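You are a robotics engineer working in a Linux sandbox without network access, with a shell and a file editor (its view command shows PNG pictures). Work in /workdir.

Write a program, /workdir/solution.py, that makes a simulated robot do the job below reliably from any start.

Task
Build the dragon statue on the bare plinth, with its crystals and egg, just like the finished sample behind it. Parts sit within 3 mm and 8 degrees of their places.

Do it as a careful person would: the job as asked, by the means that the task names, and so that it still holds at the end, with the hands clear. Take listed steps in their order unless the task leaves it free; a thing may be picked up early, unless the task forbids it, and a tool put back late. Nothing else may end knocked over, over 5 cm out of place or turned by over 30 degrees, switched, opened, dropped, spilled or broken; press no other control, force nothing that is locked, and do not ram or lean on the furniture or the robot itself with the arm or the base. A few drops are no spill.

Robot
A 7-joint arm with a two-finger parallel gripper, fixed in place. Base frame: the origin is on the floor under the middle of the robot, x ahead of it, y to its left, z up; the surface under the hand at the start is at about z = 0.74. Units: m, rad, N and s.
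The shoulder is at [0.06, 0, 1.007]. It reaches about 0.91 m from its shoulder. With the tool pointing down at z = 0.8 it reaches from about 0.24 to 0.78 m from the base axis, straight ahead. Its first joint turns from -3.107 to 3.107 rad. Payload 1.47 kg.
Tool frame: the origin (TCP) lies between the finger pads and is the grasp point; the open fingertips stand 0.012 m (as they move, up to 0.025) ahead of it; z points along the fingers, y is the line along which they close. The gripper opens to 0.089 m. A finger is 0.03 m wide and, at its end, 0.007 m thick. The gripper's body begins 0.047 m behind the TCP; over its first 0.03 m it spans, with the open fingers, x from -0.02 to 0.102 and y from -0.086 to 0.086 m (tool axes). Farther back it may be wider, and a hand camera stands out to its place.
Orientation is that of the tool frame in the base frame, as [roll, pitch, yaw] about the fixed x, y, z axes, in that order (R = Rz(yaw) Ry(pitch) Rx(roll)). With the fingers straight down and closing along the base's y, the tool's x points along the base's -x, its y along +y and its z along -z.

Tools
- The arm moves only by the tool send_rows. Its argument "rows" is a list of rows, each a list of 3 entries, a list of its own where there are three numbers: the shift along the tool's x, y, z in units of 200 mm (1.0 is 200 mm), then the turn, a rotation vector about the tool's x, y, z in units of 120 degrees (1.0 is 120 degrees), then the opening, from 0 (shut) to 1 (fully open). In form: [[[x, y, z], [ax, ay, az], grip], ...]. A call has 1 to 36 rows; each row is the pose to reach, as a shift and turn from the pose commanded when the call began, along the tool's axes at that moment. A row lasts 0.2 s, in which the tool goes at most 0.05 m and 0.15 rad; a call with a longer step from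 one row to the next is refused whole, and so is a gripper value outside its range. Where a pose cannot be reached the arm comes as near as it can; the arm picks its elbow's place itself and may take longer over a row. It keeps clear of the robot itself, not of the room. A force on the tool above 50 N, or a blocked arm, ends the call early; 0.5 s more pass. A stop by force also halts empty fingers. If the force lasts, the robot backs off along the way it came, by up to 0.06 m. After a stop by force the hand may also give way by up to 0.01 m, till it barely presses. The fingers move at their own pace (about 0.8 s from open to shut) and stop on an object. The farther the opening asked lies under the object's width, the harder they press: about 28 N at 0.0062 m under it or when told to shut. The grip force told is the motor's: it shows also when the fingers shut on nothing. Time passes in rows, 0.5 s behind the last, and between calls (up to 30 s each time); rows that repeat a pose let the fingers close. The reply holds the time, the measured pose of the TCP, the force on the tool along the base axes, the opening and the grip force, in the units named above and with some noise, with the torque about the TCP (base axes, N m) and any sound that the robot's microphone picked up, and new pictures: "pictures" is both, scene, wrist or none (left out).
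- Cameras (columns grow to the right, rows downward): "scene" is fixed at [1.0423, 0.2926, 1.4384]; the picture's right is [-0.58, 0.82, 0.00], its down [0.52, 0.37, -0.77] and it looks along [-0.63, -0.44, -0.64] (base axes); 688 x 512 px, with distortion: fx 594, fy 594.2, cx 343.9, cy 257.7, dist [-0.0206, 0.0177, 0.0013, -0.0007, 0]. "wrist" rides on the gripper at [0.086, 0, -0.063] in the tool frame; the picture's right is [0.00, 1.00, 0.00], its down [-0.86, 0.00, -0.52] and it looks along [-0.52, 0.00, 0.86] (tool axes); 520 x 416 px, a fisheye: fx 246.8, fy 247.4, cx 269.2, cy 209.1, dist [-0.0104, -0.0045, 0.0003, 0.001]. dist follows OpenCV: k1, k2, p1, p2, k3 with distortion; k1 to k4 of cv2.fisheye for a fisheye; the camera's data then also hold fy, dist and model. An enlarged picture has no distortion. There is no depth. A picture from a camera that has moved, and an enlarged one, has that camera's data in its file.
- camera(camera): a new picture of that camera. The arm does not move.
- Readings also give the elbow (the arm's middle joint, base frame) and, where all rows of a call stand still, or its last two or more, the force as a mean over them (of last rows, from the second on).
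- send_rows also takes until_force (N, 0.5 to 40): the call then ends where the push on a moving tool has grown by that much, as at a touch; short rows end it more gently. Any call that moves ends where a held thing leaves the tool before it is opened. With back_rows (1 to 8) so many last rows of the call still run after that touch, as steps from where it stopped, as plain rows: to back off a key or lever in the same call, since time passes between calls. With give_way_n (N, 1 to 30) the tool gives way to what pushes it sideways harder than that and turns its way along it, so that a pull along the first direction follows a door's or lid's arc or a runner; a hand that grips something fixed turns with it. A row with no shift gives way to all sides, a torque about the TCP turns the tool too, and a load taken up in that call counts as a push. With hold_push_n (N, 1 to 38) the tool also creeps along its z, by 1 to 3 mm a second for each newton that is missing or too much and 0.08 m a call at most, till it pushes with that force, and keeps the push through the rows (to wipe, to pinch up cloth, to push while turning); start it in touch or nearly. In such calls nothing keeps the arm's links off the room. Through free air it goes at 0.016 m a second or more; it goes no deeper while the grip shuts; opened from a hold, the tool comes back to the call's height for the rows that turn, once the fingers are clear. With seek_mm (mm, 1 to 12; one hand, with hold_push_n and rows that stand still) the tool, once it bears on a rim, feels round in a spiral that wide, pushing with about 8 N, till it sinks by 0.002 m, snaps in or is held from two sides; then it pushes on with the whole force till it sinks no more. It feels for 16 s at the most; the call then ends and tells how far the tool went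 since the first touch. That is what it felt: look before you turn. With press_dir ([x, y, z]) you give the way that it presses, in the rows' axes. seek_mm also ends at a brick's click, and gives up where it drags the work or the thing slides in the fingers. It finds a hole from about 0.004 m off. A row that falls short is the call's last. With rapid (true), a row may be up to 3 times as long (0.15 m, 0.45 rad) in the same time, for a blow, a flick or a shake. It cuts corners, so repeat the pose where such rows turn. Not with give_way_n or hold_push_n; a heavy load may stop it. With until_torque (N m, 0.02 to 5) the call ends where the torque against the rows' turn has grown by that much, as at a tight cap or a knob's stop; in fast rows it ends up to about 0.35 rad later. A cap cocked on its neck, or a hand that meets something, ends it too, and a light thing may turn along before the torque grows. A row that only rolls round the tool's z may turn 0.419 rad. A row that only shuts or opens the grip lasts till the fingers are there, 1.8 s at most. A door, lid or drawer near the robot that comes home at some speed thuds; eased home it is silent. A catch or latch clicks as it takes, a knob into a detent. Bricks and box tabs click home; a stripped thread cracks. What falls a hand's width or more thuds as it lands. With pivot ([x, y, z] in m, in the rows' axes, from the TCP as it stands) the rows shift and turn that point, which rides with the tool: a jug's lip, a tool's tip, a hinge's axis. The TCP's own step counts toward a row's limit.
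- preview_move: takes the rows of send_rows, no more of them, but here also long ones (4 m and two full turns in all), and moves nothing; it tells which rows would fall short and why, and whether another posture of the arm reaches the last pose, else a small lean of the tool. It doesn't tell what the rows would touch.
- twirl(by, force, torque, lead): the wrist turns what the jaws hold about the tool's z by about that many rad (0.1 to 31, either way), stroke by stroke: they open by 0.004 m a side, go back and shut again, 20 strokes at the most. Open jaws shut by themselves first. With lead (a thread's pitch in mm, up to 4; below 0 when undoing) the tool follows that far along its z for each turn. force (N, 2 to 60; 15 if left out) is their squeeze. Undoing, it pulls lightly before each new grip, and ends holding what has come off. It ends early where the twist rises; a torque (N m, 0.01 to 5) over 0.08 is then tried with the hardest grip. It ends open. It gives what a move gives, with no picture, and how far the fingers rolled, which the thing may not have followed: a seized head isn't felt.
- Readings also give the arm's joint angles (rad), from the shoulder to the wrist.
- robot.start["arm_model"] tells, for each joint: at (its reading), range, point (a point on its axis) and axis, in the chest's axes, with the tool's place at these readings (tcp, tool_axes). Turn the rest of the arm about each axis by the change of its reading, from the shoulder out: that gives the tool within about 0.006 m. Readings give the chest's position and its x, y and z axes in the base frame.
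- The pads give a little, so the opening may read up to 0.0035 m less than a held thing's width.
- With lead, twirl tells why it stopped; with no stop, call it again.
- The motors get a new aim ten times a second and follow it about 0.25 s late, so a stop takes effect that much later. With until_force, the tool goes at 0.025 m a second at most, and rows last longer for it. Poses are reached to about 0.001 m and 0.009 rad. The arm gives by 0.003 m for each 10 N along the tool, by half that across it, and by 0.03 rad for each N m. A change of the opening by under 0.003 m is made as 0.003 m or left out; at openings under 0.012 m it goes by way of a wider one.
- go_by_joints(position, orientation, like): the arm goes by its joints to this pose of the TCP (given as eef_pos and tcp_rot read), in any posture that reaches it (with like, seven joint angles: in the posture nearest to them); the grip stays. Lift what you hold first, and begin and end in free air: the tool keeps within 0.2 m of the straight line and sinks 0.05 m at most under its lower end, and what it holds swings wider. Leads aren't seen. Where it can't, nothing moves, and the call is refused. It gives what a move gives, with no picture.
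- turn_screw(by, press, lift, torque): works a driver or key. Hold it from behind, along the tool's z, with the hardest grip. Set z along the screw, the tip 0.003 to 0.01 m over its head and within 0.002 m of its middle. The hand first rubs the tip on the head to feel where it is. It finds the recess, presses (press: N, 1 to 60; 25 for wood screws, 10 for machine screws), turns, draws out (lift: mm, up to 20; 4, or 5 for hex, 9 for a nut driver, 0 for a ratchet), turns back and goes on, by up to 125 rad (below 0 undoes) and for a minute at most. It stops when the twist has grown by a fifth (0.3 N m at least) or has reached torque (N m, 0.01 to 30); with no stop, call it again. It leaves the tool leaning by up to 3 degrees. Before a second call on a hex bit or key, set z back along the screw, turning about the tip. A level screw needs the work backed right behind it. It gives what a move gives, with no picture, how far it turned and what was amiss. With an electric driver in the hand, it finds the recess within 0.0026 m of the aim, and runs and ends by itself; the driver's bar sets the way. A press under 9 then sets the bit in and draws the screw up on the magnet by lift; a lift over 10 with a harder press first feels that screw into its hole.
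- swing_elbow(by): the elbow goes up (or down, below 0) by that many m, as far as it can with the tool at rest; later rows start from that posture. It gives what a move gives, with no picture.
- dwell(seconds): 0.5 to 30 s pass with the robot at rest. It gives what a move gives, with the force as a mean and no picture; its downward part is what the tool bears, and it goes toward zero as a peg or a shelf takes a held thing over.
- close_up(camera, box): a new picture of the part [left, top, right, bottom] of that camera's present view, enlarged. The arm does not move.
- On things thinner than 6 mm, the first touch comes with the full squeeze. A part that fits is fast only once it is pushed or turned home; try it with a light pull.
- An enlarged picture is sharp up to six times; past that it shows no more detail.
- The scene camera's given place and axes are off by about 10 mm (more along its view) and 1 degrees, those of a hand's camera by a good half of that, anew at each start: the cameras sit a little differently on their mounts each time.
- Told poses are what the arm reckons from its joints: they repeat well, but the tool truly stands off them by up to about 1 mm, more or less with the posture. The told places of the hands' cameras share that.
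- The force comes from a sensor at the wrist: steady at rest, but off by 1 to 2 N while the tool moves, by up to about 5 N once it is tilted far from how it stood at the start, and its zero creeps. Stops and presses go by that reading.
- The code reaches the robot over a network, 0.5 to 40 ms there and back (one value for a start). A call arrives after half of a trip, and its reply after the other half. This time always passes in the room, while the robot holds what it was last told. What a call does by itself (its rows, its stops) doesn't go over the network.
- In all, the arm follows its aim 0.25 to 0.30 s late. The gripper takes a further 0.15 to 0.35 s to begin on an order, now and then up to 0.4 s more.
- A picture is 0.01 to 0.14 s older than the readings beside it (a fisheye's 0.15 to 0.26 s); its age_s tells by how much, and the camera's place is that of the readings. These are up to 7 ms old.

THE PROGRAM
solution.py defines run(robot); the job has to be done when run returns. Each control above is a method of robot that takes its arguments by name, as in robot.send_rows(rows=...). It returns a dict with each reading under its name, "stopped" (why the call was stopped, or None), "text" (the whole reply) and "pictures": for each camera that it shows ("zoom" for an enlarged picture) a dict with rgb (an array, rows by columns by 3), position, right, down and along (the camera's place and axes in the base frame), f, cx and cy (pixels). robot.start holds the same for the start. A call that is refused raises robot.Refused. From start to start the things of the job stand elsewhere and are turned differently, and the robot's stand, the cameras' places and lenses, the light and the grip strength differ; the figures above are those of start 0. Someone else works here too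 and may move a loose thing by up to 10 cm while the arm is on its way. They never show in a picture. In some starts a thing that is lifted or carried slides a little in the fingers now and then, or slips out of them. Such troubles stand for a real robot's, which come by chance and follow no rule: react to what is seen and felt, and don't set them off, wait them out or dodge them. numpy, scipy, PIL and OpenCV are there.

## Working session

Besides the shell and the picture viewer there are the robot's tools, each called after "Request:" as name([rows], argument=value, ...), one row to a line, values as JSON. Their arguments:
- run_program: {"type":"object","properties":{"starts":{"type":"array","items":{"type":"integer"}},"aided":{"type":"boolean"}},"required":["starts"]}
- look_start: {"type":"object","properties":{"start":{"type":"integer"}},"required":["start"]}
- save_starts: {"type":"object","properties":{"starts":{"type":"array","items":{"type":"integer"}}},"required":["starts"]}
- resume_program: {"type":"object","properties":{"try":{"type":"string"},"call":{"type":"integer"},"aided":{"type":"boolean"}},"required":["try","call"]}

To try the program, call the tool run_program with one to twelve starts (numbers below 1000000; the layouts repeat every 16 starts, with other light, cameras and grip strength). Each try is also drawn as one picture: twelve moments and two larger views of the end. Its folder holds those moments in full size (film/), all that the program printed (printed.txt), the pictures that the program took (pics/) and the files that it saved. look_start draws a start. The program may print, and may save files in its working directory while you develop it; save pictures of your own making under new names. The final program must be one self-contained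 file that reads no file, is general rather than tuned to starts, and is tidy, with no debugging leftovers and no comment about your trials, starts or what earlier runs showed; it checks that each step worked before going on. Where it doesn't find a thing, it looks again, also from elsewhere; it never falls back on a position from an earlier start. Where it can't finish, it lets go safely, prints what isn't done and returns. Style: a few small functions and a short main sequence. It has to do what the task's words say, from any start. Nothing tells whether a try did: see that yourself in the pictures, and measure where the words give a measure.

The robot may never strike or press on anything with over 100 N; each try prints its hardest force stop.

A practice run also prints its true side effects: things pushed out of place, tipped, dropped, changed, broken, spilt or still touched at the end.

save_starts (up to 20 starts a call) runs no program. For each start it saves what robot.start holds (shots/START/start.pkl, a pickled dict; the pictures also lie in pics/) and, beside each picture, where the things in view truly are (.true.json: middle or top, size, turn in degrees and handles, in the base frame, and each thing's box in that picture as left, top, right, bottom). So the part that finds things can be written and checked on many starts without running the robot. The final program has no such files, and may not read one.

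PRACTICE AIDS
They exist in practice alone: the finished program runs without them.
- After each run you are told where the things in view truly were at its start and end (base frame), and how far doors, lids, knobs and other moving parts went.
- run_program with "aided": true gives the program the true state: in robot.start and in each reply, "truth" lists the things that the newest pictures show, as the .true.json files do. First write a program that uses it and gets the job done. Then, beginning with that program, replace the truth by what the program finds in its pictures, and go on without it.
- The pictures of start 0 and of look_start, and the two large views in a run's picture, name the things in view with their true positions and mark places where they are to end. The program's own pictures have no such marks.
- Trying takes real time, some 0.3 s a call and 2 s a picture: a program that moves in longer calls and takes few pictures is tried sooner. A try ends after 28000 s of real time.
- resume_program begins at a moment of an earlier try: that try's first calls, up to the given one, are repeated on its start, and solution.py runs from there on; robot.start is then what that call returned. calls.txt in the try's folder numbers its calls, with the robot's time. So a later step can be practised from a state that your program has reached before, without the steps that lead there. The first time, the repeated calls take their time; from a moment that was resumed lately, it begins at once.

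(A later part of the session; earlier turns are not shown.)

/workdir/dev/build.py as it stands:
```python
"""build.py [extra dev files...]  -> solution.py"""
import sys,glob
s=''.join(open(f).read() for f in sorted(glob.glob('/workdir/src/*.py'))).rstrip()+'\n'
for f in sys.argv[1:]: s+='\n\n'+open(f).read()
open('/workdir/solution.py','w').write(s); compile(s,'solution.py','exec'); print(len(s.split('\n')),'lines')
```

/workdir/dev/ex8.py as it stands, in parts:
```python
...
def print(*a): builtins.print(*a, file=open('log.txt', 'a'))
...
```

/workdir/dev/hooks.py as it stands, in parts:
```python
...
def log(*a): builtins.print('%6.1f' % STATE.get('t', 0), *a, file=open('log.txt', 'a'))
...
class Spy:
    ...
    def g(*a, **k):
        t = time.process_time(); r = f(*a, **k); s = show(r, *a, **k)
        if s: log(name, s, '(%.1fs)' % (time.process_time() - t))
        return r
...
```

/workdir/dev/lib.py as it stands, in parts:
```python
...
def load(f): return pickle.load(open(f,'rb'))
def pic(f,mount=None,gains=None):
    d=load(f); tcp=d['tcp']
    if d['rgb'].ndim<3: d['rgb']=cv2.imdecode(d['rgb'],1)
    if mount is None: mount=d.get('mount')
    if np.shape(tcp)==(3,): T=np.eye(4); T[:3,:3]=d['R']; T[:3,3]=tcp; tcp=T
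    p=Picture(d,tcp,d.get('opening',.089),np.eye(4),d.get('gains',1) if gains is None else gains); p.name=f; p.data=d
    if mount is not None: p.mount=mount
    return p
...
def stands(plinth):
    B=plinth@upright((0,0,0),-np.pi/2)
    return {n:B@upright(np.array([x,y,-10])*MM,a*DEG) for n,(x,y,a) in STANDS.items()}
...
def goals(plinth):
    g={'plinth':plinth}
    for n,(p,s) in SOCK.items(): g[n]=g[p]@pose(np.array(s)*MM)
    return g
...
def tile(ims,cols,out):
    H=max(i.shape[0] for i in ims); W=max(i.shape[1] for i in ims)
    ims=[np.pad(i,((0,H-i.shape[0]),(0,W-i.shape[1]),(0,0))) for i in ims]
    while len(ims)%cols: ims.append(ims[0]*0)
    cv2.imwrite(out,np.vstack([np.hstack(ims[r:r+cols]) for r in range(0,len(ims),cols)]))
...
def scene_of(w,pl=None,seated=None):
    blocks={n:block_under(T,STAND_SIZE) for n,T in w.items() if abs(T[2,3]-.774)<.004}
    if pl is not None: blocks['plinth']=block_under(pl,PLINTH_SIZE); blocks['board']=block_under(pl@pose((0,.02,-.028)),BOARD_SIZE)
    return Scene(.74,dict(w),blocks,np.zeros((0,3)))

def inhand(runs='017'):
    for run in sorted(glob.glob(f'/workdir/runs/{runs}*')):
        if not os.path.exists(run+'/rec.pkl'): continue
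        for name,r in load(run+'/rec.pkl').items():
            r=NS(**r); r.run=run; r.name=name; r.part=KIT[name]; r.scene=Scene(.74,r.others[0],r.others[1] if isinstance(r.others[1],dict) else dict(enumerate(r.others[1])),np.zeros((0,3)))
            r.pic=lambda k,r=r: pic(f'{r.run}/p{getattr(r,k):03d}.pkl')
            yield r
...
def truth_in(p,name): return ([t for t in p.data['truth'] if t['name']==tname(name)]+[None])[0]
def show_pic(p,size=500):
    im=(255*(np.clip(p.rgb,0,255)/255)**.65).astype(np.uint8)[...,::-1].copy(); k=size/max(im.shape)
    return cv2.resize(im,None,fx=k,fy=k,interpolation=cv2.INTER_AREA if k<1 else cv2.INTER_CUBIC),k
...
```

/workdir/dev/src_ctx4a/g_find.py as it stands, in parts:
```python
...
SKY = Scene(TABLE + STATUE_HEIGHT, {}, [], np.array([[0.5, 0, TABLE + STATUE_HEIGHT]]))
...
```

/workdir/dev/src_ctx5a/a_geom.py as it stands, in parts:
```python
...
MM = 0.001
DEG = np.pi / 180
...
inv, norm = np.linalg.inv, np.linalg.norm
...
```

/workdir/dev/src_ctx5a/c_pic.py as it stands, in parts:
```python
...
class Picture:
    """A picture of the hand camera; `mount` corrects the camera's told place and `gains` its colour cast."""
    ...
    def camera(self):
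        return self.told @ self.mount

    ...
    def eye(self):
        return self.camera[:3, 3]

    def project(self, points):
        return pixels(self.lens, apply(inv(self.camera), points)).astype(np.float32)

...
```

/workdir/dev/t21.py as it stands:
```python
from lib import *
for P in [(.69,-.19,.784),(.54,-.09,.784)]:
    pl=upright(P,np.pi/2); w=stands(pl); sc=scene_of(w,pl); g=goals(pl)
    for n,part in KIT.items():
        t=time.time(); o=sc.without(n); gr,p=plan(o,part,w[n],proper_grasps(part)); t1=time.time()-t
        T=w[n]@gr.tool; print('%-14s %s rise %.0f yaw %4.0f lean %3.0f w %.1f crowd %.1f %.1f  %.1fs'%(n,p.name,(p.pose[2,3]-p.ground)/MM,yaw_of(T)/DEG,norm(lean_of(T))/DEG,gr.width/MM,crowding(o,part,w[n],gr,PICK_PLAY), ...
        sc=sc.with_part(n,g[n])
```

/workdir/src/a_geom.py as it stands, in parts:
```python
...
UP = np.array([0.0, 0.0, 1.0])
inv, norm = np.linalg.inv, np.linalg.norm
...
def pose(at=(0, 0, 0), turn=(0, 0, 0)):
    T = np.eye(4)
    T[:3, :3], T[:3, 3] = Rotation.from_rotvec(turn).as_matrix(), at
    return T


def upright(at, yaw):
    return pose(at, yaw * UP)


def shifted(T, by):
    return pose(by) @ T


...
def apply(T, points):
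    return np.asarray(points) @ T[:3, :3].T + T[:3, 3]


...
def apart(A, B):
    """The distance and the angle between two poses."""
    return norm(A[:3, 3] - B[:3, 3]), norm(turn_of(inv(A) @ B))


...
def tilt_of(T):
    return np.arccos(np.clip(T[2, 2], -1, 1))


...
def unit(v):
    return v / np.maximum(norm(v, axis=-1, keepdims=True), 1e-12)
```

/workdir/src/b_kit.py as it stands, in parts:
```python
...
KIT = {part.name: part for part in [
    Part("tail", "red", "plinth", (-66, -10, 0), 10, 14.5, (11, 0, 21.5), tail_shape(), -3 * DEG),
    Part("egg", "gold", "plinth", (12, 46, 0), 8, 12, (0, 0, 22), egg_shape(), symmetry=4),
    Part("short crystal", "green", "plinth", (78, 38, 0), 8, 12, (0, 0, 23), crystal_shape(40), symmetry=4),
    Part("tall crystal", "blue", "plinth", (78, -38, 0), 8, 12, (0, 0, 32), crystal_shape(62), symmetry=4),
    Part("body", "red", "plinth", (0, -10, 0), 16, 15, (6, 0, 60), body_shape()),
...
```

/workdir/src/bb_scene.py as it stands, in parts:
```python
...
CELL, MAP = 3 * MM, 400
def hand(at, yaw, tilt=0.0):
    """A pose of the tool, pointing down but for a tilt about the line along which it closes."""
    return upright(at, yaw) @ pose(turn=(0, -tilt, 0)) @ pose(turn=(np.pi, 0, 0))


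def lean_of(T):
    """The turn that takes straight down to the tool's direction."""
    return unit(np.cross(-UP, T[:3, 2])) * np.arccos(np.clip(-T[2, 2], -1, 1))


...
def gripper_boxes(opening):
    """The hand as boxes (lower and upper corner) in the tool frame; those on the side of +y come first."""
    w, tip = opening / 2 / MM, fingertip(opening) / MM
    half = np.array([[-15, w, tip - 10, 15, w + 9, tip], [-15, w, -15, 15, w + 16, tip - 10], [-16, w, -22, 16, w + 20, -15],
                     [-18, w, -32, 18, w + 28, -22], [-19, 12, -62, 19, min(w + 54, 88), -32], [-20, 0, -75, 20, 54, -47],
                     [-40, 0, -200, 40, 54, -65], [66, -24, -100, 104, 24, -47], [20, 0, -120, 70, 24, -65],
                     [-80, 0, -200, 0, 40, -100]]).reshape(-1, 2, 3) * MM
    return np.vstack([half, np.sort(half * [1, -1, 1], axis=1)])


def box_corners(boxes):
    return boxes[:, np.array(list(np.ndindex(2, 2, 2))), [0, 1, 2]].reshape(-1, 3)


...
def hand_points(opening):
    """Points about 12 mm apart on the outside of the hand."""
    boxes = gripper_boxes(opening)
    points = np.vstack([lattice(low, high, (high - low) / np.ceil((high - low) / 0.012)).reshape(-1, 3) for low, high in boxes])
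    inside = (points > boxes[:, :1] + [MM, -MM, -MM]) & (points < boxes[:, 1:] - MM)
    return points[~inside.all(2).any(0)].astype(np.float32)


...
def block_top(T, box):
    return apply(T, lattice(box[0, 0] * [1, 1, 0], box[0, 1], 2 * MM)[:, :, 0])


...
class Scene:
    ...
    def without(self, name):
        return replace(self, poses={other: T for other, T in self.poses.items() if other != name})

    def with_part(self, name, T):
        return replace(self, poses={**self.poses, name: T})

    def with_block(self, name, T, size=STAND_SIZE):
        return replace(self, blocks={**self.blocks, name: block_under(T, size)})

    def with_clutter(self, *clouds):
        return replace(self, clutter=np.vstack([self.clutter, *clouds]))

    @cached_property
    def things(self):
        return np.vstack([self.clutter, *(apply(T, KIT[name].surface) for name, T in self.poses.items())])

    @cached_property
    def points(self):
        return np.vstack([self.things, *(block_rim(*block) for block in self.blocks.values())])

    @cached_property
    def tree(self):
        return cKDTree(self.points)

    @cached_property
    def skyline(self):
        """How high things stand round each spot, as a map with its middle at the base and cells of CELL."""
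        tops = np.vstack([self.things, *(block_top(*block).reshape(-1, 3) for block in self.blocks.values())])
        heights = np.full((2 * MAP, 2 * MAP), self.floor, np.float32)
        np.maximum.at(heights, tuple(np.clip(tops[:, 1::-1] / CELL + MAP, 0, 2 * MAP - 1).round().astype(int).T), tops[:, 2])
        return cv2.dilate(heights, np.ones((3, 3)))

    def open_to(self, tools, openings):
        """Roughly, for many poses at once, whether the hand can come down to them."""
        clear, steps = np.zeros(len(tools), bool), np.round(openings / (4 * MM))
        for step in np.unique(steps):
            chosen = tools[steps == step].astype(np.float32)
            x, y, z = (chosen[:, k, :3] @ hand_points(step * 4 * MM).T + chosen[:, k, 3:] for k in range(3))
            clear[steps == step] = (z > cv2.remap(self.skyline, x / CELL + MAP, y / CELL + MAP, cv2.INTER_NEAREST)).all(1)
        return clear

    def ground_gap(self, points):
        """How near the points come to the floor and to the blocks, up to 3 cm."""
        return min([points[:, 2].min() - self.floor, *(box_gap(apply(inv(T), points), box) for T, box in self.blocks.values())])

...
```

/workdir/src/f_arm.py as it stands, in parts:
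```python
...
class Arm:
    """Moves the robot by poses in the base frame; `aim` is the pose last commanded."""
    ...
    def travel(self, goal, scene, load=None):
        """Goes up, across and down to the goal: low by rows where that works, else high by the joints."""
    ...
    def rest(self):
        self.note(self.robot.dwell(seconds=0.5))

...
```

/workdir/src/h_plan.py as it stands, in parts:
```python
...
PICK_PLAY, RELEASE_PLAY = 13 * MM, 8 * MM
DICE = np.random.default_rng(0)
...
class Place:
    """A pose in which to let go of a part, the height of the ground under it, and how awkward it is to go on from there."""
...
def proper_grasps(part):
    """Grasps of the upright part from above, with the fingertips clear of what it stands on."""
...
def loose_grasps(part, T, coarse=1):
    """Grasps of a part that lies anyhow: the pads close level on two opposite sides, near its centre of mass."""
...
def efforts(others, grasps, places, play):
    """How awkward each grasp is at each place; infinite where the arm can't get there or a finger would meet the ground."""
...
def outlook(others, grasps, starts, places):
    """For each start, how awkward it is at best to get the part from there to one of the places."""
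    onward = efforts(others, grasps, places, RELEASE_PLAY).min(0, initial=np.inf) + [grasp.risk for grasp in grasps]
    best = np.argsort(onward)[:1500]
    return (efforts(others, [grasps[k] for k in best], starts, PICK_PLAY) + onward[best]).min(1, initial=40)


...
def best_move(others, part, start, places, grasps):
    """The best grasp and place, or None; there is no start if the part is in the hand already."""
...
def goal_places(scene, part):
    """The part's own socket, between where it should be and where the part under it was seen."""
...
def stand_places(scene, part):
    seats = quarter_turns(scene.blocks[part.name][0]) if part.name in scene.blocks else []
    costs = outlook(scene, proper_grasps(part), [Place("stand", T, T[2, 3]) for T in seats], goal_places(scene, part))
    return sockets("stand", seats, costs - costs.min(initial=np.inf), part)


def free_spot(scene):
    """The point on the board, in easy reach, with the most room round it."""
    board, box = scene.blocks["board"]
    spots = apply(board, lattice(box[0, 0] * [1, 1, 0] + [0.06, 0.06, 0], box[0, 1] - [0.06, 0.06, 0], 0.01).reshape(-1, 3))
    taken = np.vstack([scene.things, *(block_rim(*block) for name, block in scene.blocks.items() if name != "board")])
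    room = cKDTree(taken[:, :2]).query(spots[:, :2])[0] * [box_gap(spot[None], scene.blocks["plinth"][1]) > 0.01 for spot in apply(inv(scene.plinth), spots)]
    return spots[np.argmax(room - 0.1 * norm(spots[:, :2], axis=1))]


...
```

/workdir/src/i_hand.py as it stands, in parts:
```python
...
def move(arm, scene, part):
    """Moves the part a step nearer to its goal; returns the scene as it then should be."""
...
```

```bash
cd /workdir && python3 - <<'E'
import pickle,glob,numpy as np
np.set_printoptions(precision=3,suppress=True)
s=pickle.load(open(sorted(glob.glob('shots/*/start.pkl'))[0],'rb'))
m=s['arm_model']; print(type(m)); print(m)
E
cat > dev/ex12.py <<'E'
def run(robot):
    arm = Arm(Spy(robot)); n = [0]
    def shot(box=None):
        arm.rest(); r = arm.robot.camera(camera='scene'); d = r['pictures']['scene']
        if box:
            p = Picture(d, arm.tcp, arm.opening, np.eye(4)); u = p.project(apply(arm.tcp, [[0, 0, -.13]]))[0]
            d = arm.robot.close_up(camera='scene', box=[int(v) for v in np.clip(np.r_[u - 170, u + 170], 0, [687, 511, 687, 511])])['pictures']['zoom']
        n[0] += 1; pickle.dump(dict(d, tcp=arm.tcp, opening=arm.opening), open('s%d.pkl' % n[0], 'wb'))
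        log(n[0], arm.tcp[:3, 3] / MM, 'lean', lean_of(arm.tcp) / DEG, 'q', np.round(arm.joints, 2).tolist(), 'elbow', r['elbow'])
    for yaw in (125, 215, 305, 35):
        log(arm.travel(hand((0.5, -0.12, 0.99), yaw * DEG), SKY)); shot(1)
    log(arm.move(hand((0.5, -0.25, 1.0), 0)))
    for lean in (40, 60, 80, 90):
        log(arm.move(hand((0.5, -0.25, 1.0), 0, lean * DEG))); shot()
    for yaw in (-45, -80, 30):
        log(arm.move(hand((0.5, -0.25, 1.0), yaw * DEG, 80 * DEG))); shot()
    log(arm.move(hand((0.5, -0.25, 1.0), 0))); shot()
E
python3 dev/build.py dev/hooks.py dev/ex12.py
```

```text
<class 'dict'>
{'at': [-0.71489, -0.23335, 0.13963, 2.06996, 0.03403, 1.30324, 2.55411], 'range': [[-3.05433, 3.05433], [-2.02458, 2.05949], [-3.05433, 3.05433], [-0.05236, 3.15905], [-3.05433, 3.05433], [-1.65806, 3.10669], [-3.05433, 3.05433]], 'point': [[0.06, 0.0, 0.0], [0.06, 0.0, 0.0], [0.0088, 0.0444, 0.2851], [0.0518, 0.0168, 0.2971], [0.3451, -0.1756, 0.2812], [0.3451, -0.1756, 0.2812], [0.4084, -0.2177, 0.1842]], 'axis': [[0.0, 0.0, 1.0], [0.6556, 0.7551, 0.0], [-0.1747, 0.1516, 0.9729], [0.547, 0.8365, -0.0322], [0.8024, -0.5349, -0.2646], [0.5548, 0.832, 0.0006], [0.0002, 0.0006, -1.0]], 'slides': [False, False, False, False, False, False, False], 'tcp': [0.4084, -0.2176, 0.0344], 'tool_axes': [[-1.0, 0.0006, -0.0002], [0.0006, 1.0, 0.0006], [0.0002, 0.0006, -1.0]]}
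1461 lines
```

Request:
run_program(starts=[0], aided=true)

```text
start 0: the program crashed; ended at 12 s after 5 calls; force stops 0; side effects: none; picture: runs/018_start0/film.png
truly, at the start (base frame, m): dragon body middle [0.535, 0.062, 0.803], turned -90.0 degrees; dragon tail middle [0.533, -0.319, 0.793], turned -90.0 degrees; tall crystal middle [0.53, -0.43, 0.799], turned -90.0 degrees; short crystal middle [0.63, 0.15, 0.788], turned -90.0 degrees; dragon egg middle [0.53, 0.155, 0.785], turned -90.0 degrees; right dragon wing middle [0.712, -0.346, 0.817], turned -90.0 degrees; left dragon wing middle [0.713, 0.084, 0.817], turned -90.0 degrees; dragon neck middle [0.628, -0.41, 0.792], turned 0.0 degrees; dragon head middle [0.62, 0.046, 0.79], turned -90.0 degrees; bare dragon plinth middle [0.64, -0.14, 0.77], turned -90.0 degrees; figurine board middle [0.62, -0.14, 0.764], turned -90.0 degrees
truly, at the end (base frame, m): dragon body middle [0.535, 0.062, 0.803], turned -90.0 degrees; dragon tail middle [0.533, -0.319, 0.793], turned -90.0 degrees; tall crystal middle [0.53, -0.43, 0.799], turned -90.0 degrees; short crystal middle [0.63, 0.15, 0.788], turned -90.0 degrees; dragon egg middle [0.53, 0.155, 0.785], turned -90.0 degrees; right dragon wing middle [0.712, -0.346, 0.817], turned -90.0 degrees; left dragon wing middle [0.713, 0.084, 0.817], turned -90.0 degrees; dragon neck middle [0.628, -0.41, 0.792], turned 0.0 degrees; dragon head middle [0.62, 0.046, 0.79], turned -90.0 degrees; bare dragon plinth middle [0.64, -0.14, 0.77], turned -90.0 degrees; figurine board middle [0.62, -0.14, 0.764], turned -90.0 degrees
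Traceback (most recent call last):
  File "solution.py", line 1454, in run
    log(arm.travel(hand((0.5, -0.12, 0.99), yaw * DEG), SKY)); shot(1)
                                                               ~~~~^^^
  File "solution.py", line 1452, in shot
    log(n[0], arm.tcp[:3, 3] / MM, 'lean', lean_of(arm.tcp) / DEG, 'q', np.round(arm.joints, 2).tolist(), 'elbow', r['elbow'])
                                                                                                                   ~^^^^^^^^^
KeyError: 'elbow'
```

```bash
cd /workdir && wc -l src/* && sed -i "s/, 'elbow', r\['elbow'\]//" dev/ex12.py && python3 dev/build.py dev/hooks.py dev/ex12.py
```

```text
   74 src/a_geom.py
  133 src/b_kit.py
  186 src/bb_scene.py
   76 src/c_pic.py
   74 src/d_plinth.py
  114 src/e_fit.py
  148 src/f_arm.py
  199 src/g_find.py
  204 src/h_plan.py
  133 src/i_hand.py
   55 src/j_job.py
 1396 total
1461 lines
```

Request:
run_program(starts=[0], aided=true)

```text
start 0: the program ran to its end; ended at 67 s after 45 calls; force stops 0; side effects: none; picture: runs/019_start0/film.png
truly, at the start (base frame, m): dragon body middle [0.535, 0.062, 0.803], turned -90.0 degrees; dragon tail middle [0.533, -0.319, 0.793], turned -90.0 degrees; tall crystal middle [0.53, -0.43, 0.799], turned -90.0 degrees; short crystal middle [0.63, 0.15, 0.788], turned -90.0 degrees; dragon egg middle [0.53, 0.155, 0.785], turned -90.0 degrees; right dragon wing middle [0.712, -0.346, 0.817], turned -90.0 degrees; left dragon wing middle [0.713, 0.084, 0.817], turned -90.0 degrees; dragon neck middle [0.628, -0.41, 0.792], turned 0.0 degrees; dragon head middle [0.62, 0.046, 0.79], turned -90.0 degrees; bare dragon plinth middle [0.64, -0.14, 0.77], turned -90.0 degrees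; figurine board middle [0.62, -0.14, 0.764], turned -90.0 degrees
truly, at the end (base frame, m): dragon body middle [0.535, 0.062, 0.803], turned -90.0 degrees; dragon tail middle [0.533, -0.319, 0.793], turned -90.0 degrees; tall crystal middle [0.53, -0.43, 0.799], turned -90.0 degrees; short crystal middle [0.63, 0.15, 0.788], turned -90.0 degrees; dragon egg middle [0.53, 0.155, 0.785], turned -90.0 degrees; right dragon wing middle [0.712, -0.346, 0.817], turned -90.0 degrees; left dragon wing middle [0.713, 0.084, 0.817], turned -90.0 degrees; dragon neck middle [0.628, -0.41, 0.792], turned 0.0 degrees; dragon head middle [0.62, 0.046, 0.79], turned -90.0 degrees; bare dragon plinth middle [0.64, -0.14, 0.77], turned -90.0 degrees; figurine board middle [0.62, -0.14, 0.764], turned -90.0 degrees; blue patch plug middle [0.702, -0.544, 0.747], turned 0.0 degrees
```

```bash
cd /workdir && cat runs/019_start0/log.txt | cut -c1-220; cat > dev/t30.py <<'E'
from lib import *
ims=[]
for k in range(1,13):
    p=pic(f'/workdir/runs/019_start0/s{k}.pkl'); im,s=show_pic(p,480)
    if k<=4:
        for b in gripper_boxes(p.opening):
            c=box_corners(b[None]); u=p.project(apply(p.tcp,c))*s
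            for i in range(8):
                for j in (1,2,4):
                    if not i&j: cv2.line(im,tuple(u[i].astype(int)),tuple(u[i|j].astype(int)),(0,0,255) if b[0,0]<-.07 else (0,255,0),1)
    ims.append(im)
tile(ims,4,'v/a.png')
E
python3 dev/t30.py
```

```text
  10.6 None
  11.6 1 [ 500.  -120.   989.5] lean [-0.1 -0.1  0. ] q [-0.19, -0.06, -0.08, 2.04, -0.01, 1.16, -2.44]
  21.2 None
  22.3 2 [ 500.  -119.8  989.9] lean [ 0.   0.1 -0. ] q [-0.28, -0.06, 0.02, 2.04, 0.0, 1.16, 2.27]
  26.1 None
  27.1 3 [ 500.1 -119.9  989.8] lean [-0.1  0.1  0. ] q [-0.24, -0.06, -0.03, 2.04, -0.0, 1.16, 0.7]
  31.0 None
  32.0 4 [ 499.7 -119.9  989.8] lean [-0.  -0.1  0. ] q [-0.19, -0.06, -0.07, 2.04, -0.0, 1.16, -0.87]
  34.1 None
  36.1 None
  37.1 5 [ 499.7 -250.5  999.6] lean [  0.  -39.8   0. ] q [-0.32, -0.22, -0.26, 2.39, 0.74, 0.48, -1.18]
  38.5 None
  39.5 6 [ 500.  -250.6  999.7] lean [ -0.4 -59.9   0. ] q [-0.13, -0.25, -0.47, 2.46, 1.61, 0.43, -2.03]
  41.1 None
  42.1 7 [ 499.7 -250.1  999.8] lean [ -0.3 -80.1   0. ] q [-0.17, -0.2, -0.59, 2.56, 2.09, 0.84, -2.57]
  43.1 None
  44.2 8 [ 499.5 -250.2  999.7] lean [ -0.3 -89.7   0. ] q [-0.18, -0.1, -0.65, 2.61, 2.19, 1.12, -2.69]
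  48.9 None
  49.9 9 [ 499.4 -250.   999.9] lean [-56.9 -56.4   0. ] q [-1.81, -1.13, 1.46, 2.49, 3.06, 0.35, -1.92]
  52.8 None
  53.8 10 [ 499.1 -250.1  999.5] lean [-79.  -13.7   0. ] q [-2.13, -1.25, 1.73, 1.92, 2.8, -0.54, -1.37]
  61.4       SHORT from [ 500. -250. 1000.] roll 0.88 goal [ 500. -250. 1000.] roll -1.04 lean [ 40.  -69.3   0. ] spare 275 at [ 499.5 -250.4  999.7] roll -0.69 t: 61.4 | eef_pos: [0.4995, -0.2504, 0.9997] | tcp_rot: [-
  61.4 the arm fell short
  62.4 11 [ 499.5 -250.5  999.7] lean [ 18.3 -59.2   0. ] q [-1.68, 1.9, 2.28, 2.05, 1.62, -1.26, -3.06]
  66.3       SHORT from [ 499.5 -250.4  999.7] roll -0.69 goal [ 500. -250. 1000.] roll -0.52 lean [-0.  0.  0.] spare 145 at [ 498.5 -247.9  998.9] roll -0.53 t: 66.3 | eef_pos: [0.4985, -0.2479, 0.9989] | tcp_rot: [-3.
  66.3 the arm fell short
  67.3 12 [ 498.5 -247.9  999. ] lean [ 1.5 -6.2  0. ] q [-1.15, 1.05, 1.57, 1.19, 2.07, -1.65, -3.06]
```

View /workdir/v/a.png

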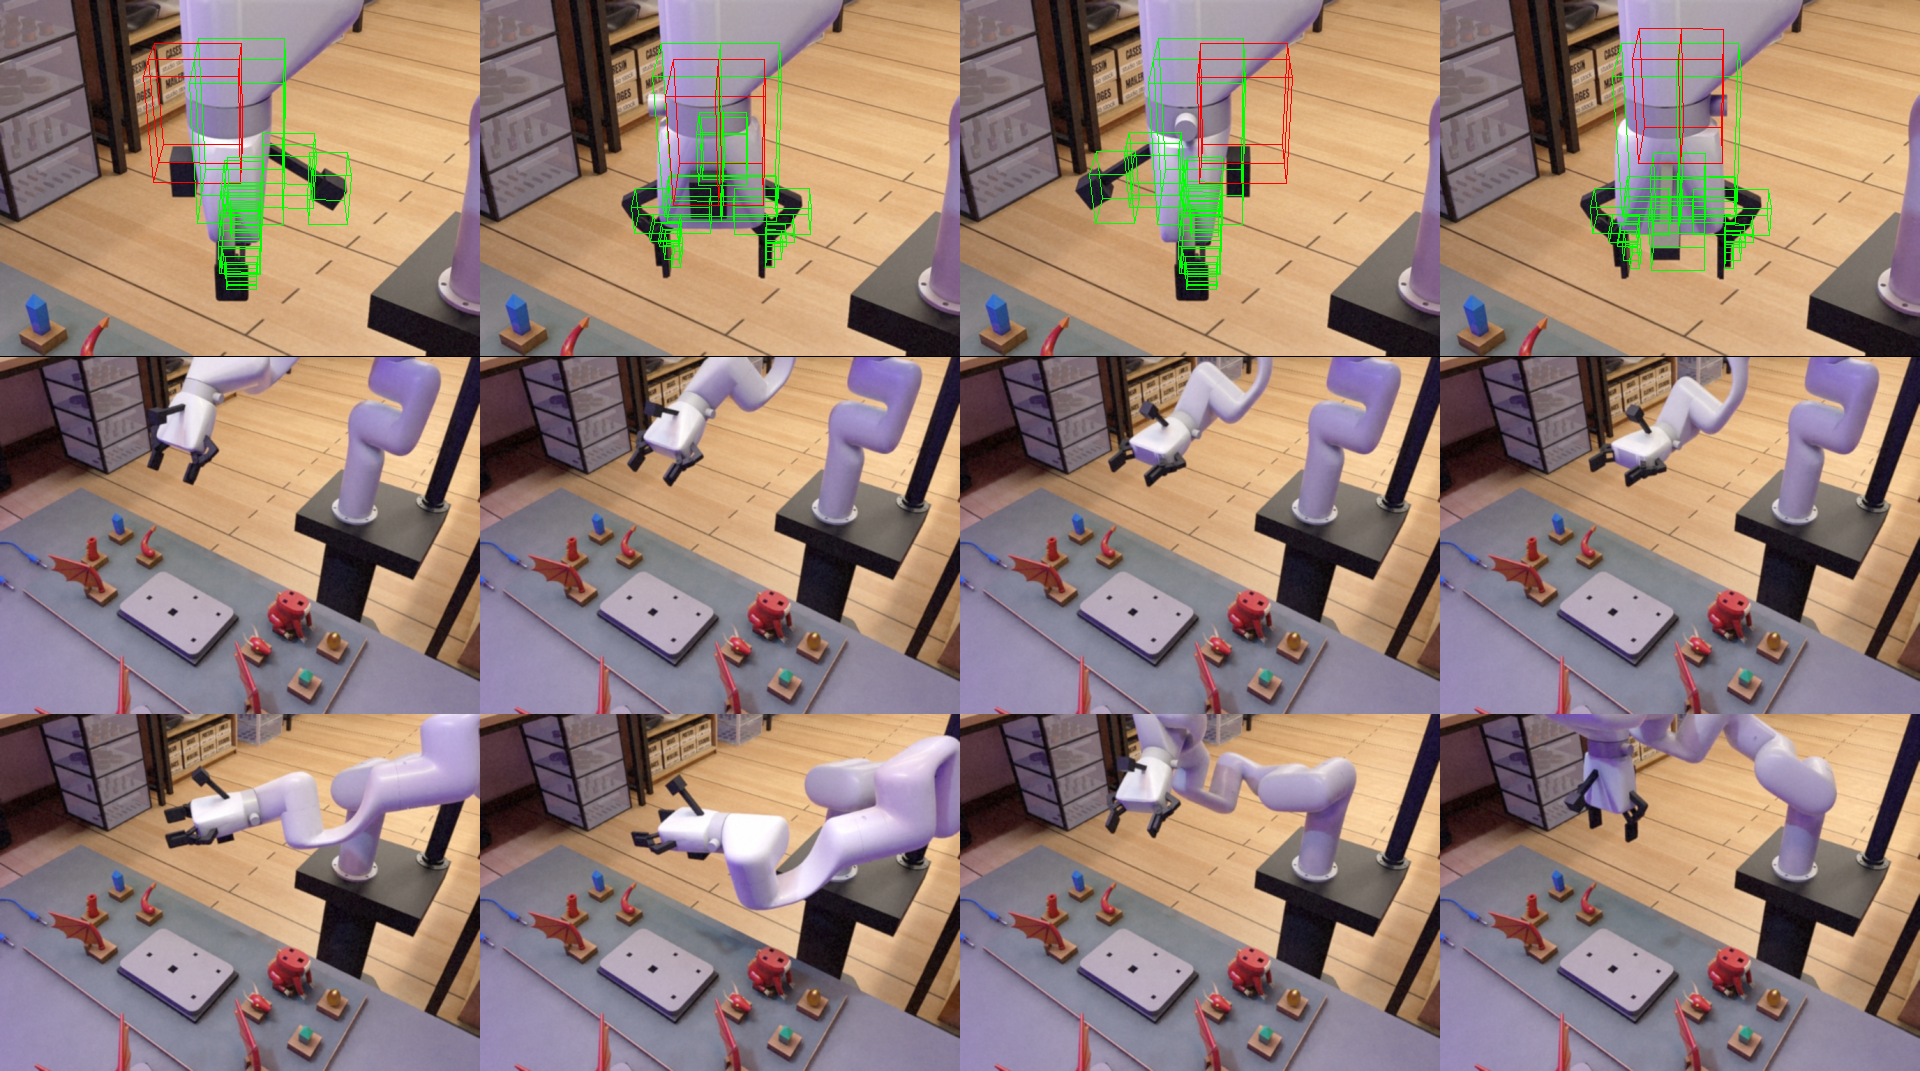

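```bash
cd /workdir && cat > dev/t31.py <<'E'
from lib import *
ims=[]
for name,drop in [('tail',0),('tail',1),('head',0),('body',0)]:
    part=KIT[name]; pcs=part.skin+part.trim
    if drop: pcs=pcs[:-2]+pcs[-1:]
    C=np.vstack(pcs)-part.centre_of_mass
    az,ti=np.meshgrid(np.arange(-180,180,1.)*DEG,np.arange(0,180.1,1.)*DEG)
    d=np.stack([np.sin(ti)*np.cos(az),np.sin(ti)*np.sin(az),-np.cos(ti)],-1); C=C[ConvexHull(C).vertices]
    h=(d.astype(np.float32)@C.T.astype(np.float32)).max(2)/MM
    im=cv2.applyColorMap(np.clip((h-h.min())*255/25,0,255).astype(np.uint8),cv2.COLORMAP_TURBO); im=cv2.resize(im,None,fx=2.5,fy=2.5)
    H=cv2.resize(h,None,fx=2.5,fy=2.5); im[(np.floor(H)!=np.floor(np.roll(H,1,0)))|(np.floor(H)!=np.floor(np.roll(H,1,1)))]//=2
    m=(h==ndimage.minimum_filter(h,15,mode='wrap'))
    for i,j in np.argwhere(m):
        if 0<i<180: cv2.putText(im,'%d,%d:%.1f'%(j-180,i,h[i,j]),(int(j*2.5)-30,int(i*2.5)-5),0,.45,(255,255,255),1); cv2.circle(im,(int(j*2.5),int(i*2.5)),2,(255,255,255),-1)
    ims.append(im)
tile(ims,2,'v/a.png')
E
python3 dev/t31.py; grep -l "143" runs/01[2-4]*/log.txt | head
```

```text
(no output)
```

View /workdir/v/a.png

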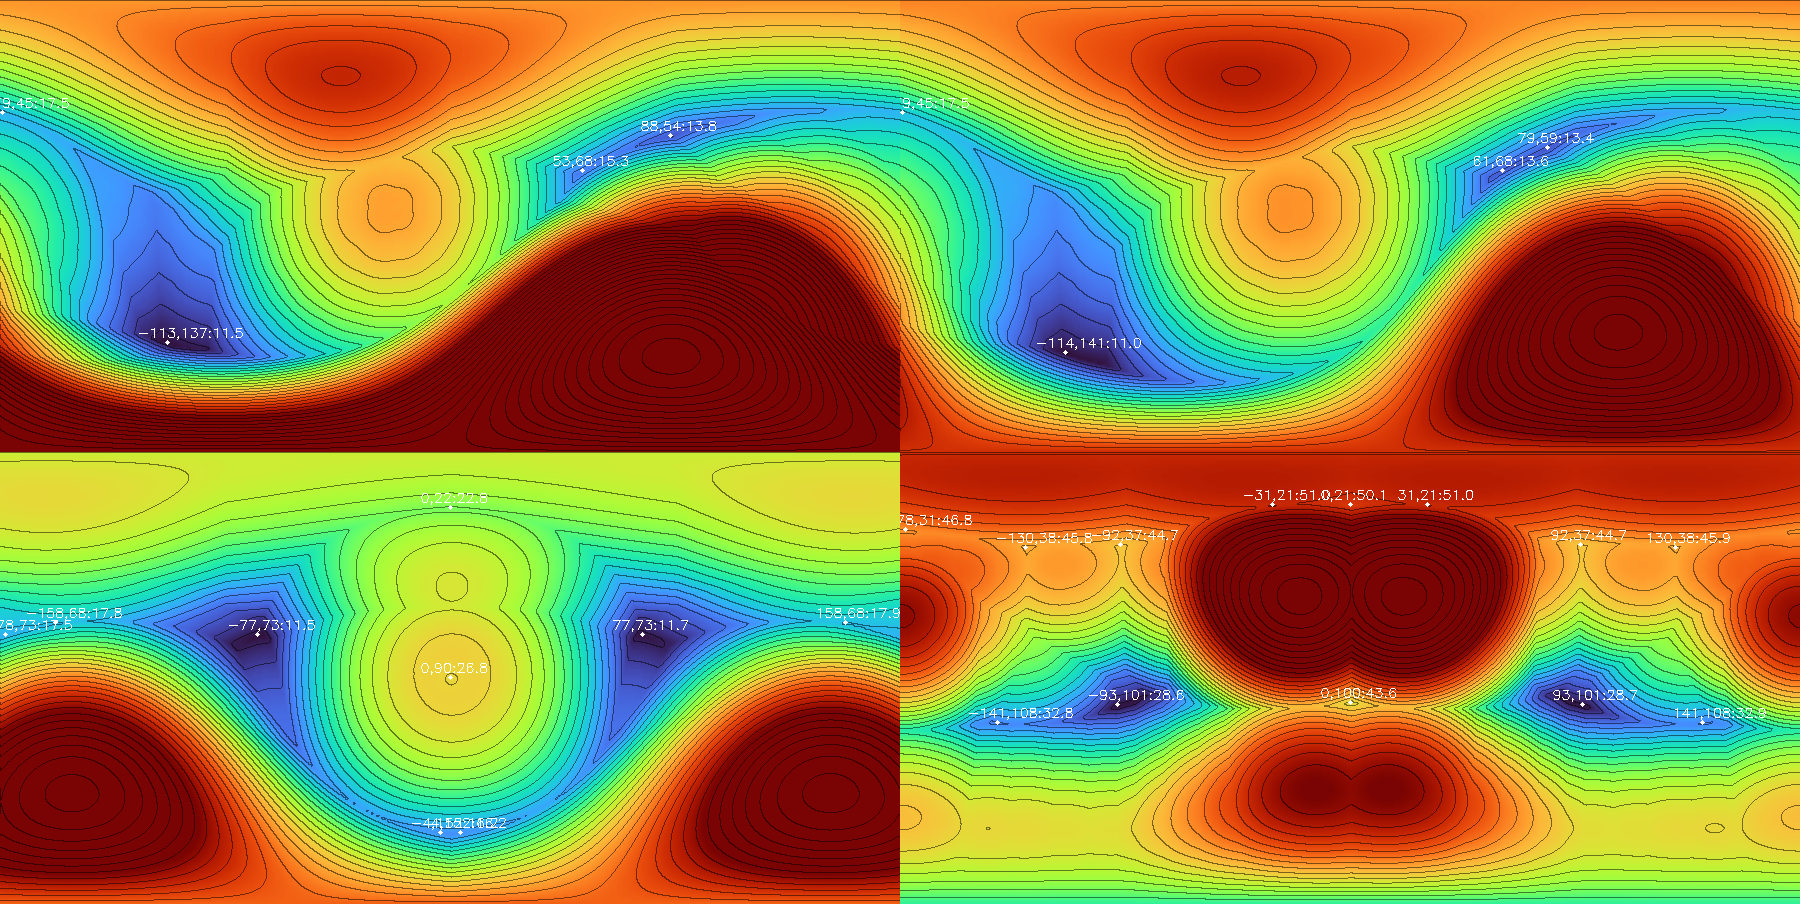

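```bash
cd /workdir && python3 - <<'E'
def sub(f,a,b):
    s=open(f).read(); assert s.count(a)==1,(f,a,s.count(a)); open(f,'w').write(s.replace(a,b))
sub('src/a_geom.py','''    T = np.eye(4)
    T[:3, :3], T[:3, 3] = Rotation.from_rotvec(turn).as_matrix(), at
    return T
''','''    T = np.zeros((*np.broadcast(at, turn).shape[:-1], 4, 4))
    T[..., :3, :3], T[..., :3, 3], T[..., 3, 3] = Rotation.from_rotvec(turn).as_matrix(), at, 1
    return T
''')
sub('src/a_geom.py','np.clip(T[2, 2], -1, 1)','np.clip(T[..., 2, 2], -1, 1)')
f='src/bb_scene.py'
sub(f,'''[-80, 0, -200, 0, 40, -100]''','''[-66, 0, -135, 0, 26, -80]''')
s=open(f).read(); a=s.index('    @cached_property\n    def skyline'); b=s.index('    def ground_gap')
s=s[:a]+'''    @cached_property
    def relief(self):
        """How high things stand, as a map with its middle at the base and cells of CELL."""
        tops = np.vstack([self.things, *(block_top(*block).reshape(-1, 3) for block in self.blocks.values())])
        heights = np.full((2 * MAP, 2 * MAP), self.floor, np.float32)
        np.maximum.at(heights, tuple(np.clip(tops[:, 1::-1] / CELL + MAP, 0, 2 * MAP - 1).round().astype(int).T), tops[:, 2])
        return heights

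    def headroom(self, poses, points, spread=0):
        """For each of many poses, how high each of the points stands over the relief, widened by so many cells."""
        x, y, z = ((poses[:, k, :3] @ points.T + poses[:, k, 3:]).astype(np.float32) for k in range(3))
        return z - cv2.remap(cv2.dilate(self.relief, np.ones((2 * spread + 1,) * 2)), x / CELL + MAP, y / CELL + MAP, cv2.INTER_NEAREST)

    def open_to(self, tools, openings):
        """Roughly, for many poses at once, whether the hand can come down to them."""
        clear, steps = np.zeros(len(tools), bool), np.round(openings / (4 * MM))
        for step in np.unique(steps):
            clear[steps == step] = self.headroom(tools[steps == step].astype(np.float32), hand_points(step * 4 * MM), 1).min(1) > 0
        return clear

'''+s[b:]
open(f,'w').write(s)
f='src/h_plan.py'
s=open(f).read()
a=s.index('def free_spot')
s=s[:a]+'''def free_spots(scene, count):
    """Random points on the board that are away from its edges and from the parts."""
    board, box = scene.blocks["board"]
    spots = apply(board, DICE.uniform(-1, 1, (count, 3)) * (box[0, 1] - [0.055, 0.055, 0]))
    return spots[cKDTree(scene.things[:, :2]).query(spots[:, :2])[0] > 0.05]


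def settle(scene, part, poses):
    """Where the part comes to rest when it is lowered in these poses and let go."""
    points = np.vstack([part.corners[ConvexHull(part.corners).vertices[::3]], part.surface[::1 + len(part.surface) // 400]])
    for step in np.linspace(0.12, 0, 150):
        room = scene.headroom(poses, points)
        poses = shifted(poses, -room.min(1)[:, None] * UP)
        foot = (poses @ pose(points[room.argmin(1)]))[:, :3, 3]
        lever = unit(poses[:, :3] @ [*part.centre_of_mass, 1] - foot)
        poses = pose(foot, step * np.cross(UP, lever)) @ shifted(poses, -foot)
    return poses


def resting_places(scene, part):
    """Places where the part stays, flat on the board or propped on a block, with its top more or less toward the robot."""
    spots = free_spots(scene, 1500)
    turns = Rotation.from_euler("ZYZ", DICE.uniform([120, 50, 0], [240, 100, 360], (len(spots), 3)), degrees=True)
    poses = settle(scene, part, pose(spots, turns.as_rotvec()) @ pose(-part.centre_of_mass))
    nudged = settle(scene, part, poses @ pose(*DICE.normal(0, [[[2 * MM]], [[4 * DEG]]], (2, len(poses), 3))))
    clouds, places = cKDTree(scene.things), []
    for T, other in zip(poses, nudged):
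        points = apply(T, part.surface[::5])
        if apart(T, other)[1] < 8 * DEG and points[:, 2].min() > spots[0, 2] - 3 * MM and clouds.query(points)[0].min() > 0.015:
            places.append(Place("board", T, spots[0, 2]))
    return places


def board_places(scene, part, grasps):
    """Places to lay the part down with one of the grasps, so that it can be taken better."""
    places, onward = resting_places(scene, part), stand_places(scene, part) + goal_places(scene, part)
    some = [grasps[k] for k in DICE.permutation(len(grasps))[:600]]
    promise = efforts(scene, some, places, RELEASE_PLAY).min(1, initial=np.inf) / 3 + [4 * tilt_of(place.pose) for place in places]
    chosen = [places[k] for k in np.argsort(promise + DICE.uniform(0, 3, len(places)))[:50]]
    return [replace(place, cost=outlook(scene, loose_grasps(part, place.pose, coarse=2), [place], onward)[0]) for place in chosen]


def plan(others, part, start, grasps, failed=()):
    """A grasp and a place that bring the part nearer to its goal, or None. A part held anyhow goes back on its stand first."""
    for name in ("goal", "stand", "board") if all(grasp.risk == 0 for grasp in grasps) else ("stand", "goal", "board"):
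        if failed.count(name) < 2:
            places = board_places(others, part, grasps) if name == "board" else (goal_places if name == "goal" else stand_places)(others, part)
            if choice := best_move(others, part, start, places, grasps):
                return choice
    return None


'''
open(f,'w').write(s)
sub('dev/t21.py',',(free_spot(o)-P)/MM','')
E
cat > dev/t28.py <<'E'
from lib import *
rng=np.random.default_rng(int(sys.argv[2]) if len(sys.argv)>2 else 0); N=int(sys.argv[3]) if len(sys.argv)>3 else 4
P=eval(sys.argv[4]) if len(sys.argv)>4 else (.64,-.14,.784)
pl=upright(P,np.pi/2); w=stands(pl); sc=scene_of(w,pl); g=goals(pl)
for n,part in KIT.items():
    o=sc.without(n)
    if sys.argv[1]=='all' or n.split()[0] in sys.argv[1]:
      for _ in range(N):
        while True:
            k=rng.random(); spot=w[n][:3,3]*k+g[n][:3,3]*(1-k)+rng.normal(0,.03,3)
            T=settle(o,part,pose(spot,Rotation.random(random_state=rng.integers(1e6)).as_rotvec())[None])[0]
            if cKDTree(o.things).query(apply(T,part.surface))[0].min()>.003: break
        s='%-10s tilt %3.0f at %s top %4.0f:'%(n,tilt_of(T)/DEG,((T[:3,3]-P)/MM).round(),np.arctan2(T[1,2],T[0,2])/DEG)
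        for step in range(4):
            t=time.time(); gs=proper_grasps(part) if tilt_of(T)<25*DEG else loose_grasps(part,T); t1=time.time()-t
            c=plan(o,part,T,gs)
            if not c: s+=' NONE (%d) %.0fs'%(len(gs),time.time()-t); break
            gr,p=c; s+=' | %s(r%.1f w%.0f l%.0f>%.0f up%.0f c%.0f %.0fs)'%(p.name,gr.risk,gr.width/MM,norm(lean_of(T@gr.tool))/DEG,norm(lean_of(p.pose@gr.tool))/DEG,(p.pose[2,3]-p.ground)/MM,p.cost,time.time()-t)
            if p.name!='board': break
            T=p.pose; s+=' t%.0f %s'%(tilt_of(T)/DEG,((T[:2,3]-P[:2])/MM).round())
        print(s,flush=True)
    sc=sc.with_part(n,g[n])
E
export OPENBLAS_NUM_THREADS=1; (timeout 550 python3 dev/t28.py "tail short neck" > /tmp/a.txt 2>&1 &  timeout 550 python3 dev/t28.py "right left head" > /tmp/b.txt 2>&1; wait); cat /tmp/a.txt /tmp/b.txt | cut -c1-250
```

```text
tail       tilt  55 at [ -63. -134.  -17.] top  127: | stand(r5.1 w10 l54>8 up0 c0 1s)
tail       tilt 106 at [ -49. -131.    9.] top -156: | stand(r4.8 w12 l54>53 up0 c0 1s)
tail       tilt  74 at [ -93. -160.   -1.] top -161: | stand(r6.8 w57 l27>47 up0 c0 2s)
tail       tilt 148 at [ -81. -204.    9.] top   96: | board(r3.9 w20 l54>41 up39 c8 13s) t57 [-25. -93.] | stand(r3.7 w12 l18>40 up0 c0 3s)
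short crystal tilt  89 at [ -1. 119. -19.] top   30: | board(r5.0 w41 l18>18 up37 c9 8s) t89 [56. 61.] | stand(r2.0 w20 l45>44 up0 c0 0s)
short crystal tilt 165 at [  0. 220.  14.] top  -20: | board(r8.5 w17 l54>55 up26 c14 9s) t87 [  6. 289.] | board(r1.7 w19 l0>0 up36 c8 9s) t87 [29. 97.] | stand(r2.0 w19 l45>42 up0 c0 0s)
short crystal tilt  86 at [-34. 290.  -2.] top  -39: | board(r2.3 w20 l0>0 up8 c8 9s) t86 [-113.  -49.] | stand(r1.8 w19 l54>32 up0 c0 0s)
short crystal tilt  87 at [-12. 108.   9.] top  -93: | stand(r2.2 w19 l36>51 up0 c0 0s)
neck       tilt  91 at [ 43. -54.  12.] top  -95: | board(r4.3 w58 l9>5 up30 c12 8s) t93 [ -81. -168.] | stand(r5.0 w20 l45>51 up0 c0 1s)
neck       tilt  93 at [  15. -143.  -16.] top  -97: | stand(r7.4 w38 l54>48 up0 c0 1s)
neck       tilt  93 at [ -63. -221.  -16.] top   38: | board(r3.2 w10 l0>3 up30 c11 10s) t93 [-102.  262.] | stand(r4.1 w27 l54>40 up0 c0 1s)
neck       tilt 102 at [  -6. -120.    5.] top  174: | stand(r5.7 w20 l54>51 up0 c0 1s)
right wing tilt  90 at [   2. -164.   -4.] top   24: | board(r5.5 w74 l0>5 up20 c13 5s) t89 [-68. 152.] | stand(r9.9 w62 l45>52 up0 c0 0s)
right wing tilt  90 at [  82. -126.   -4.] top -144: | board(r5.2 w74 l0>1 up24 c14 6s) t90 [  27. -256.] | board(r5.3 w74 l0>7 up19 c13 6s) t84 [ -27. -208.] | board(r6.0 w44 l0>1 up18 c13 7s) t82 [ -17. -192.] | board(r6.8 w46 l0>4 up20 c13 7s) t86
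right wing tilt 101 at [  14. -163.    8.] top  -39: | board(r5.4 w44 l0>14 up22 c13 6s) t89 [-42. 262.] | board(r5.3 w74 l0>0 up22 c13 7s) t89 [-35. 312.] | board(r5.2 w74 l0>3 up25 c14 7s) t92 [-97. 303.] | board(r5.2 w44 l0>0 up25 c14 7s) t92 [ -2
right wing tilt 133 at [  58. -122.   26.] top   42: | board(r6.5 w9 l0>51 up20 c15 5s) t89 [-135.  242.] | board(r5.3 w74 l0>4 up25 c13 7s) t91 [ -50. -191.] | board(r5.4 w44 l0>3 up22 c13 7s) t89 [-22. 320.] | board(r5.3 w74 l0>0 up23 c13 6s) t89 [
left wing  tilt  61 at [111. -50.  65.] top  106: | stand(r8.6 w8 l27>47 up0 c0 1s)
left wing  tilt  57 at [169. 225. -30.] top  133: | stand(r9.8 w14 l9>53 up0 c0 1s)
left wing  tilt  88 at [124. 295.   0.] top -132: | board(r4.2 w14 l18>21 up15 c12 6s) t83 [  67. -269.] | stand(r9.9 w53 l54>47 up0 c0 2s)
left wing  tilt 110 at [-34. 102.  59.] top   -9: | board(r7.9 w42 l45>27 up8 c12 5s) t79 [ -17. -208.] | stand(r9.4 w62 l54>37 up0 c0 1s)
head       tilt 119 at [-106.   68.    8.] top    7: | board(r5.2 w22 l36>6 up50 c10 10s) t90 [ -75. -169.] | stand(r3.5 w34 l54>36 up0 c0 1s)
head       tilt  91 at [ 39. 119.  10.] top  163: | stand(r4.7 w24 l36>55 up0 c0 1s)
head       tilt  75 at [15. 84.  9.] top  123: | stand(r9.9 w7 l27>49 up0 c0 1s)
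head       tilt  72 at [-14. 124. -20.] top   13: | stand(r5.0 w11 l18>54 up4 c2 1s)
```

```bash
cd /workdir && python3 - <<'E'
import sys; sys.path.insert(0,'/workdir/dev')
from lib import *
M={}
for r in inhand():
    t=truth_in(r.pic('open'),r.name); M.setdefault(r.name,[]).append(apply(inv(r.start),t['centre'])/MM)
print({n:np.mean(v,0).round(1).tolist() for n,v in M.items()}); print(t)
print({n:(p.middle/MM).round(1).tolist() for n,p in KIT.items()})
E
cat runs/019_start0/printed.txt | head; ls runs/019_start0
```

```text
{'tail': [-9.4, 17.6, 19.5], 'egg': [-0.3, -0.2, 11.6], 'short crystal': [-0.2, 0.1, 13.9], 'tall crystal': [-0.2, 0.5, 25.0], 'body': [2.1, -0.0, 29.4], 'neck': [2.7, 0.1, 18.1], 'right wing': [-36.9, -21.6, 42.7], 'left wing': [-36.9, 22.0, 42.7], 'head': [5.3, 0.1, 16.1]}
{'name': 'dragon head', 'centre': [0.52, -0.004, 0.79], 'size': [0.053, 0.03, 0.057], 'yaw': -90.0, 'tilt': 0, 'foot_top_z': [0.762, 0.819]}
{'tail': [-7.2, 17.6, 23.7], 'egg': [0.0, 0.0, 10.6], 'short crystal': [0.0, 0.0, 14.0], 'tall crystal': [0.0, 0.0, 25.0], 'body': [0.0, 0.0, 29.5], 'neck': [0.4, 0.0, 18.5], 'right wing': [-36.9, -22.1, 44.3], 'left wing': [-36.9, 22.1, 44.3], 'head': [4.9, 0.0, 16.5]}
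calls.txt
film
film.png
log.txt
pics
printed.txt
s1.pkl
s10.pkl
s11.pkl
s12.pkl
s2.pkl
s3.pkl
s4.pkl
s5.pkl
s6.pkl
s7.pkl
s8.pkl
s9.pkl
solution.py
```

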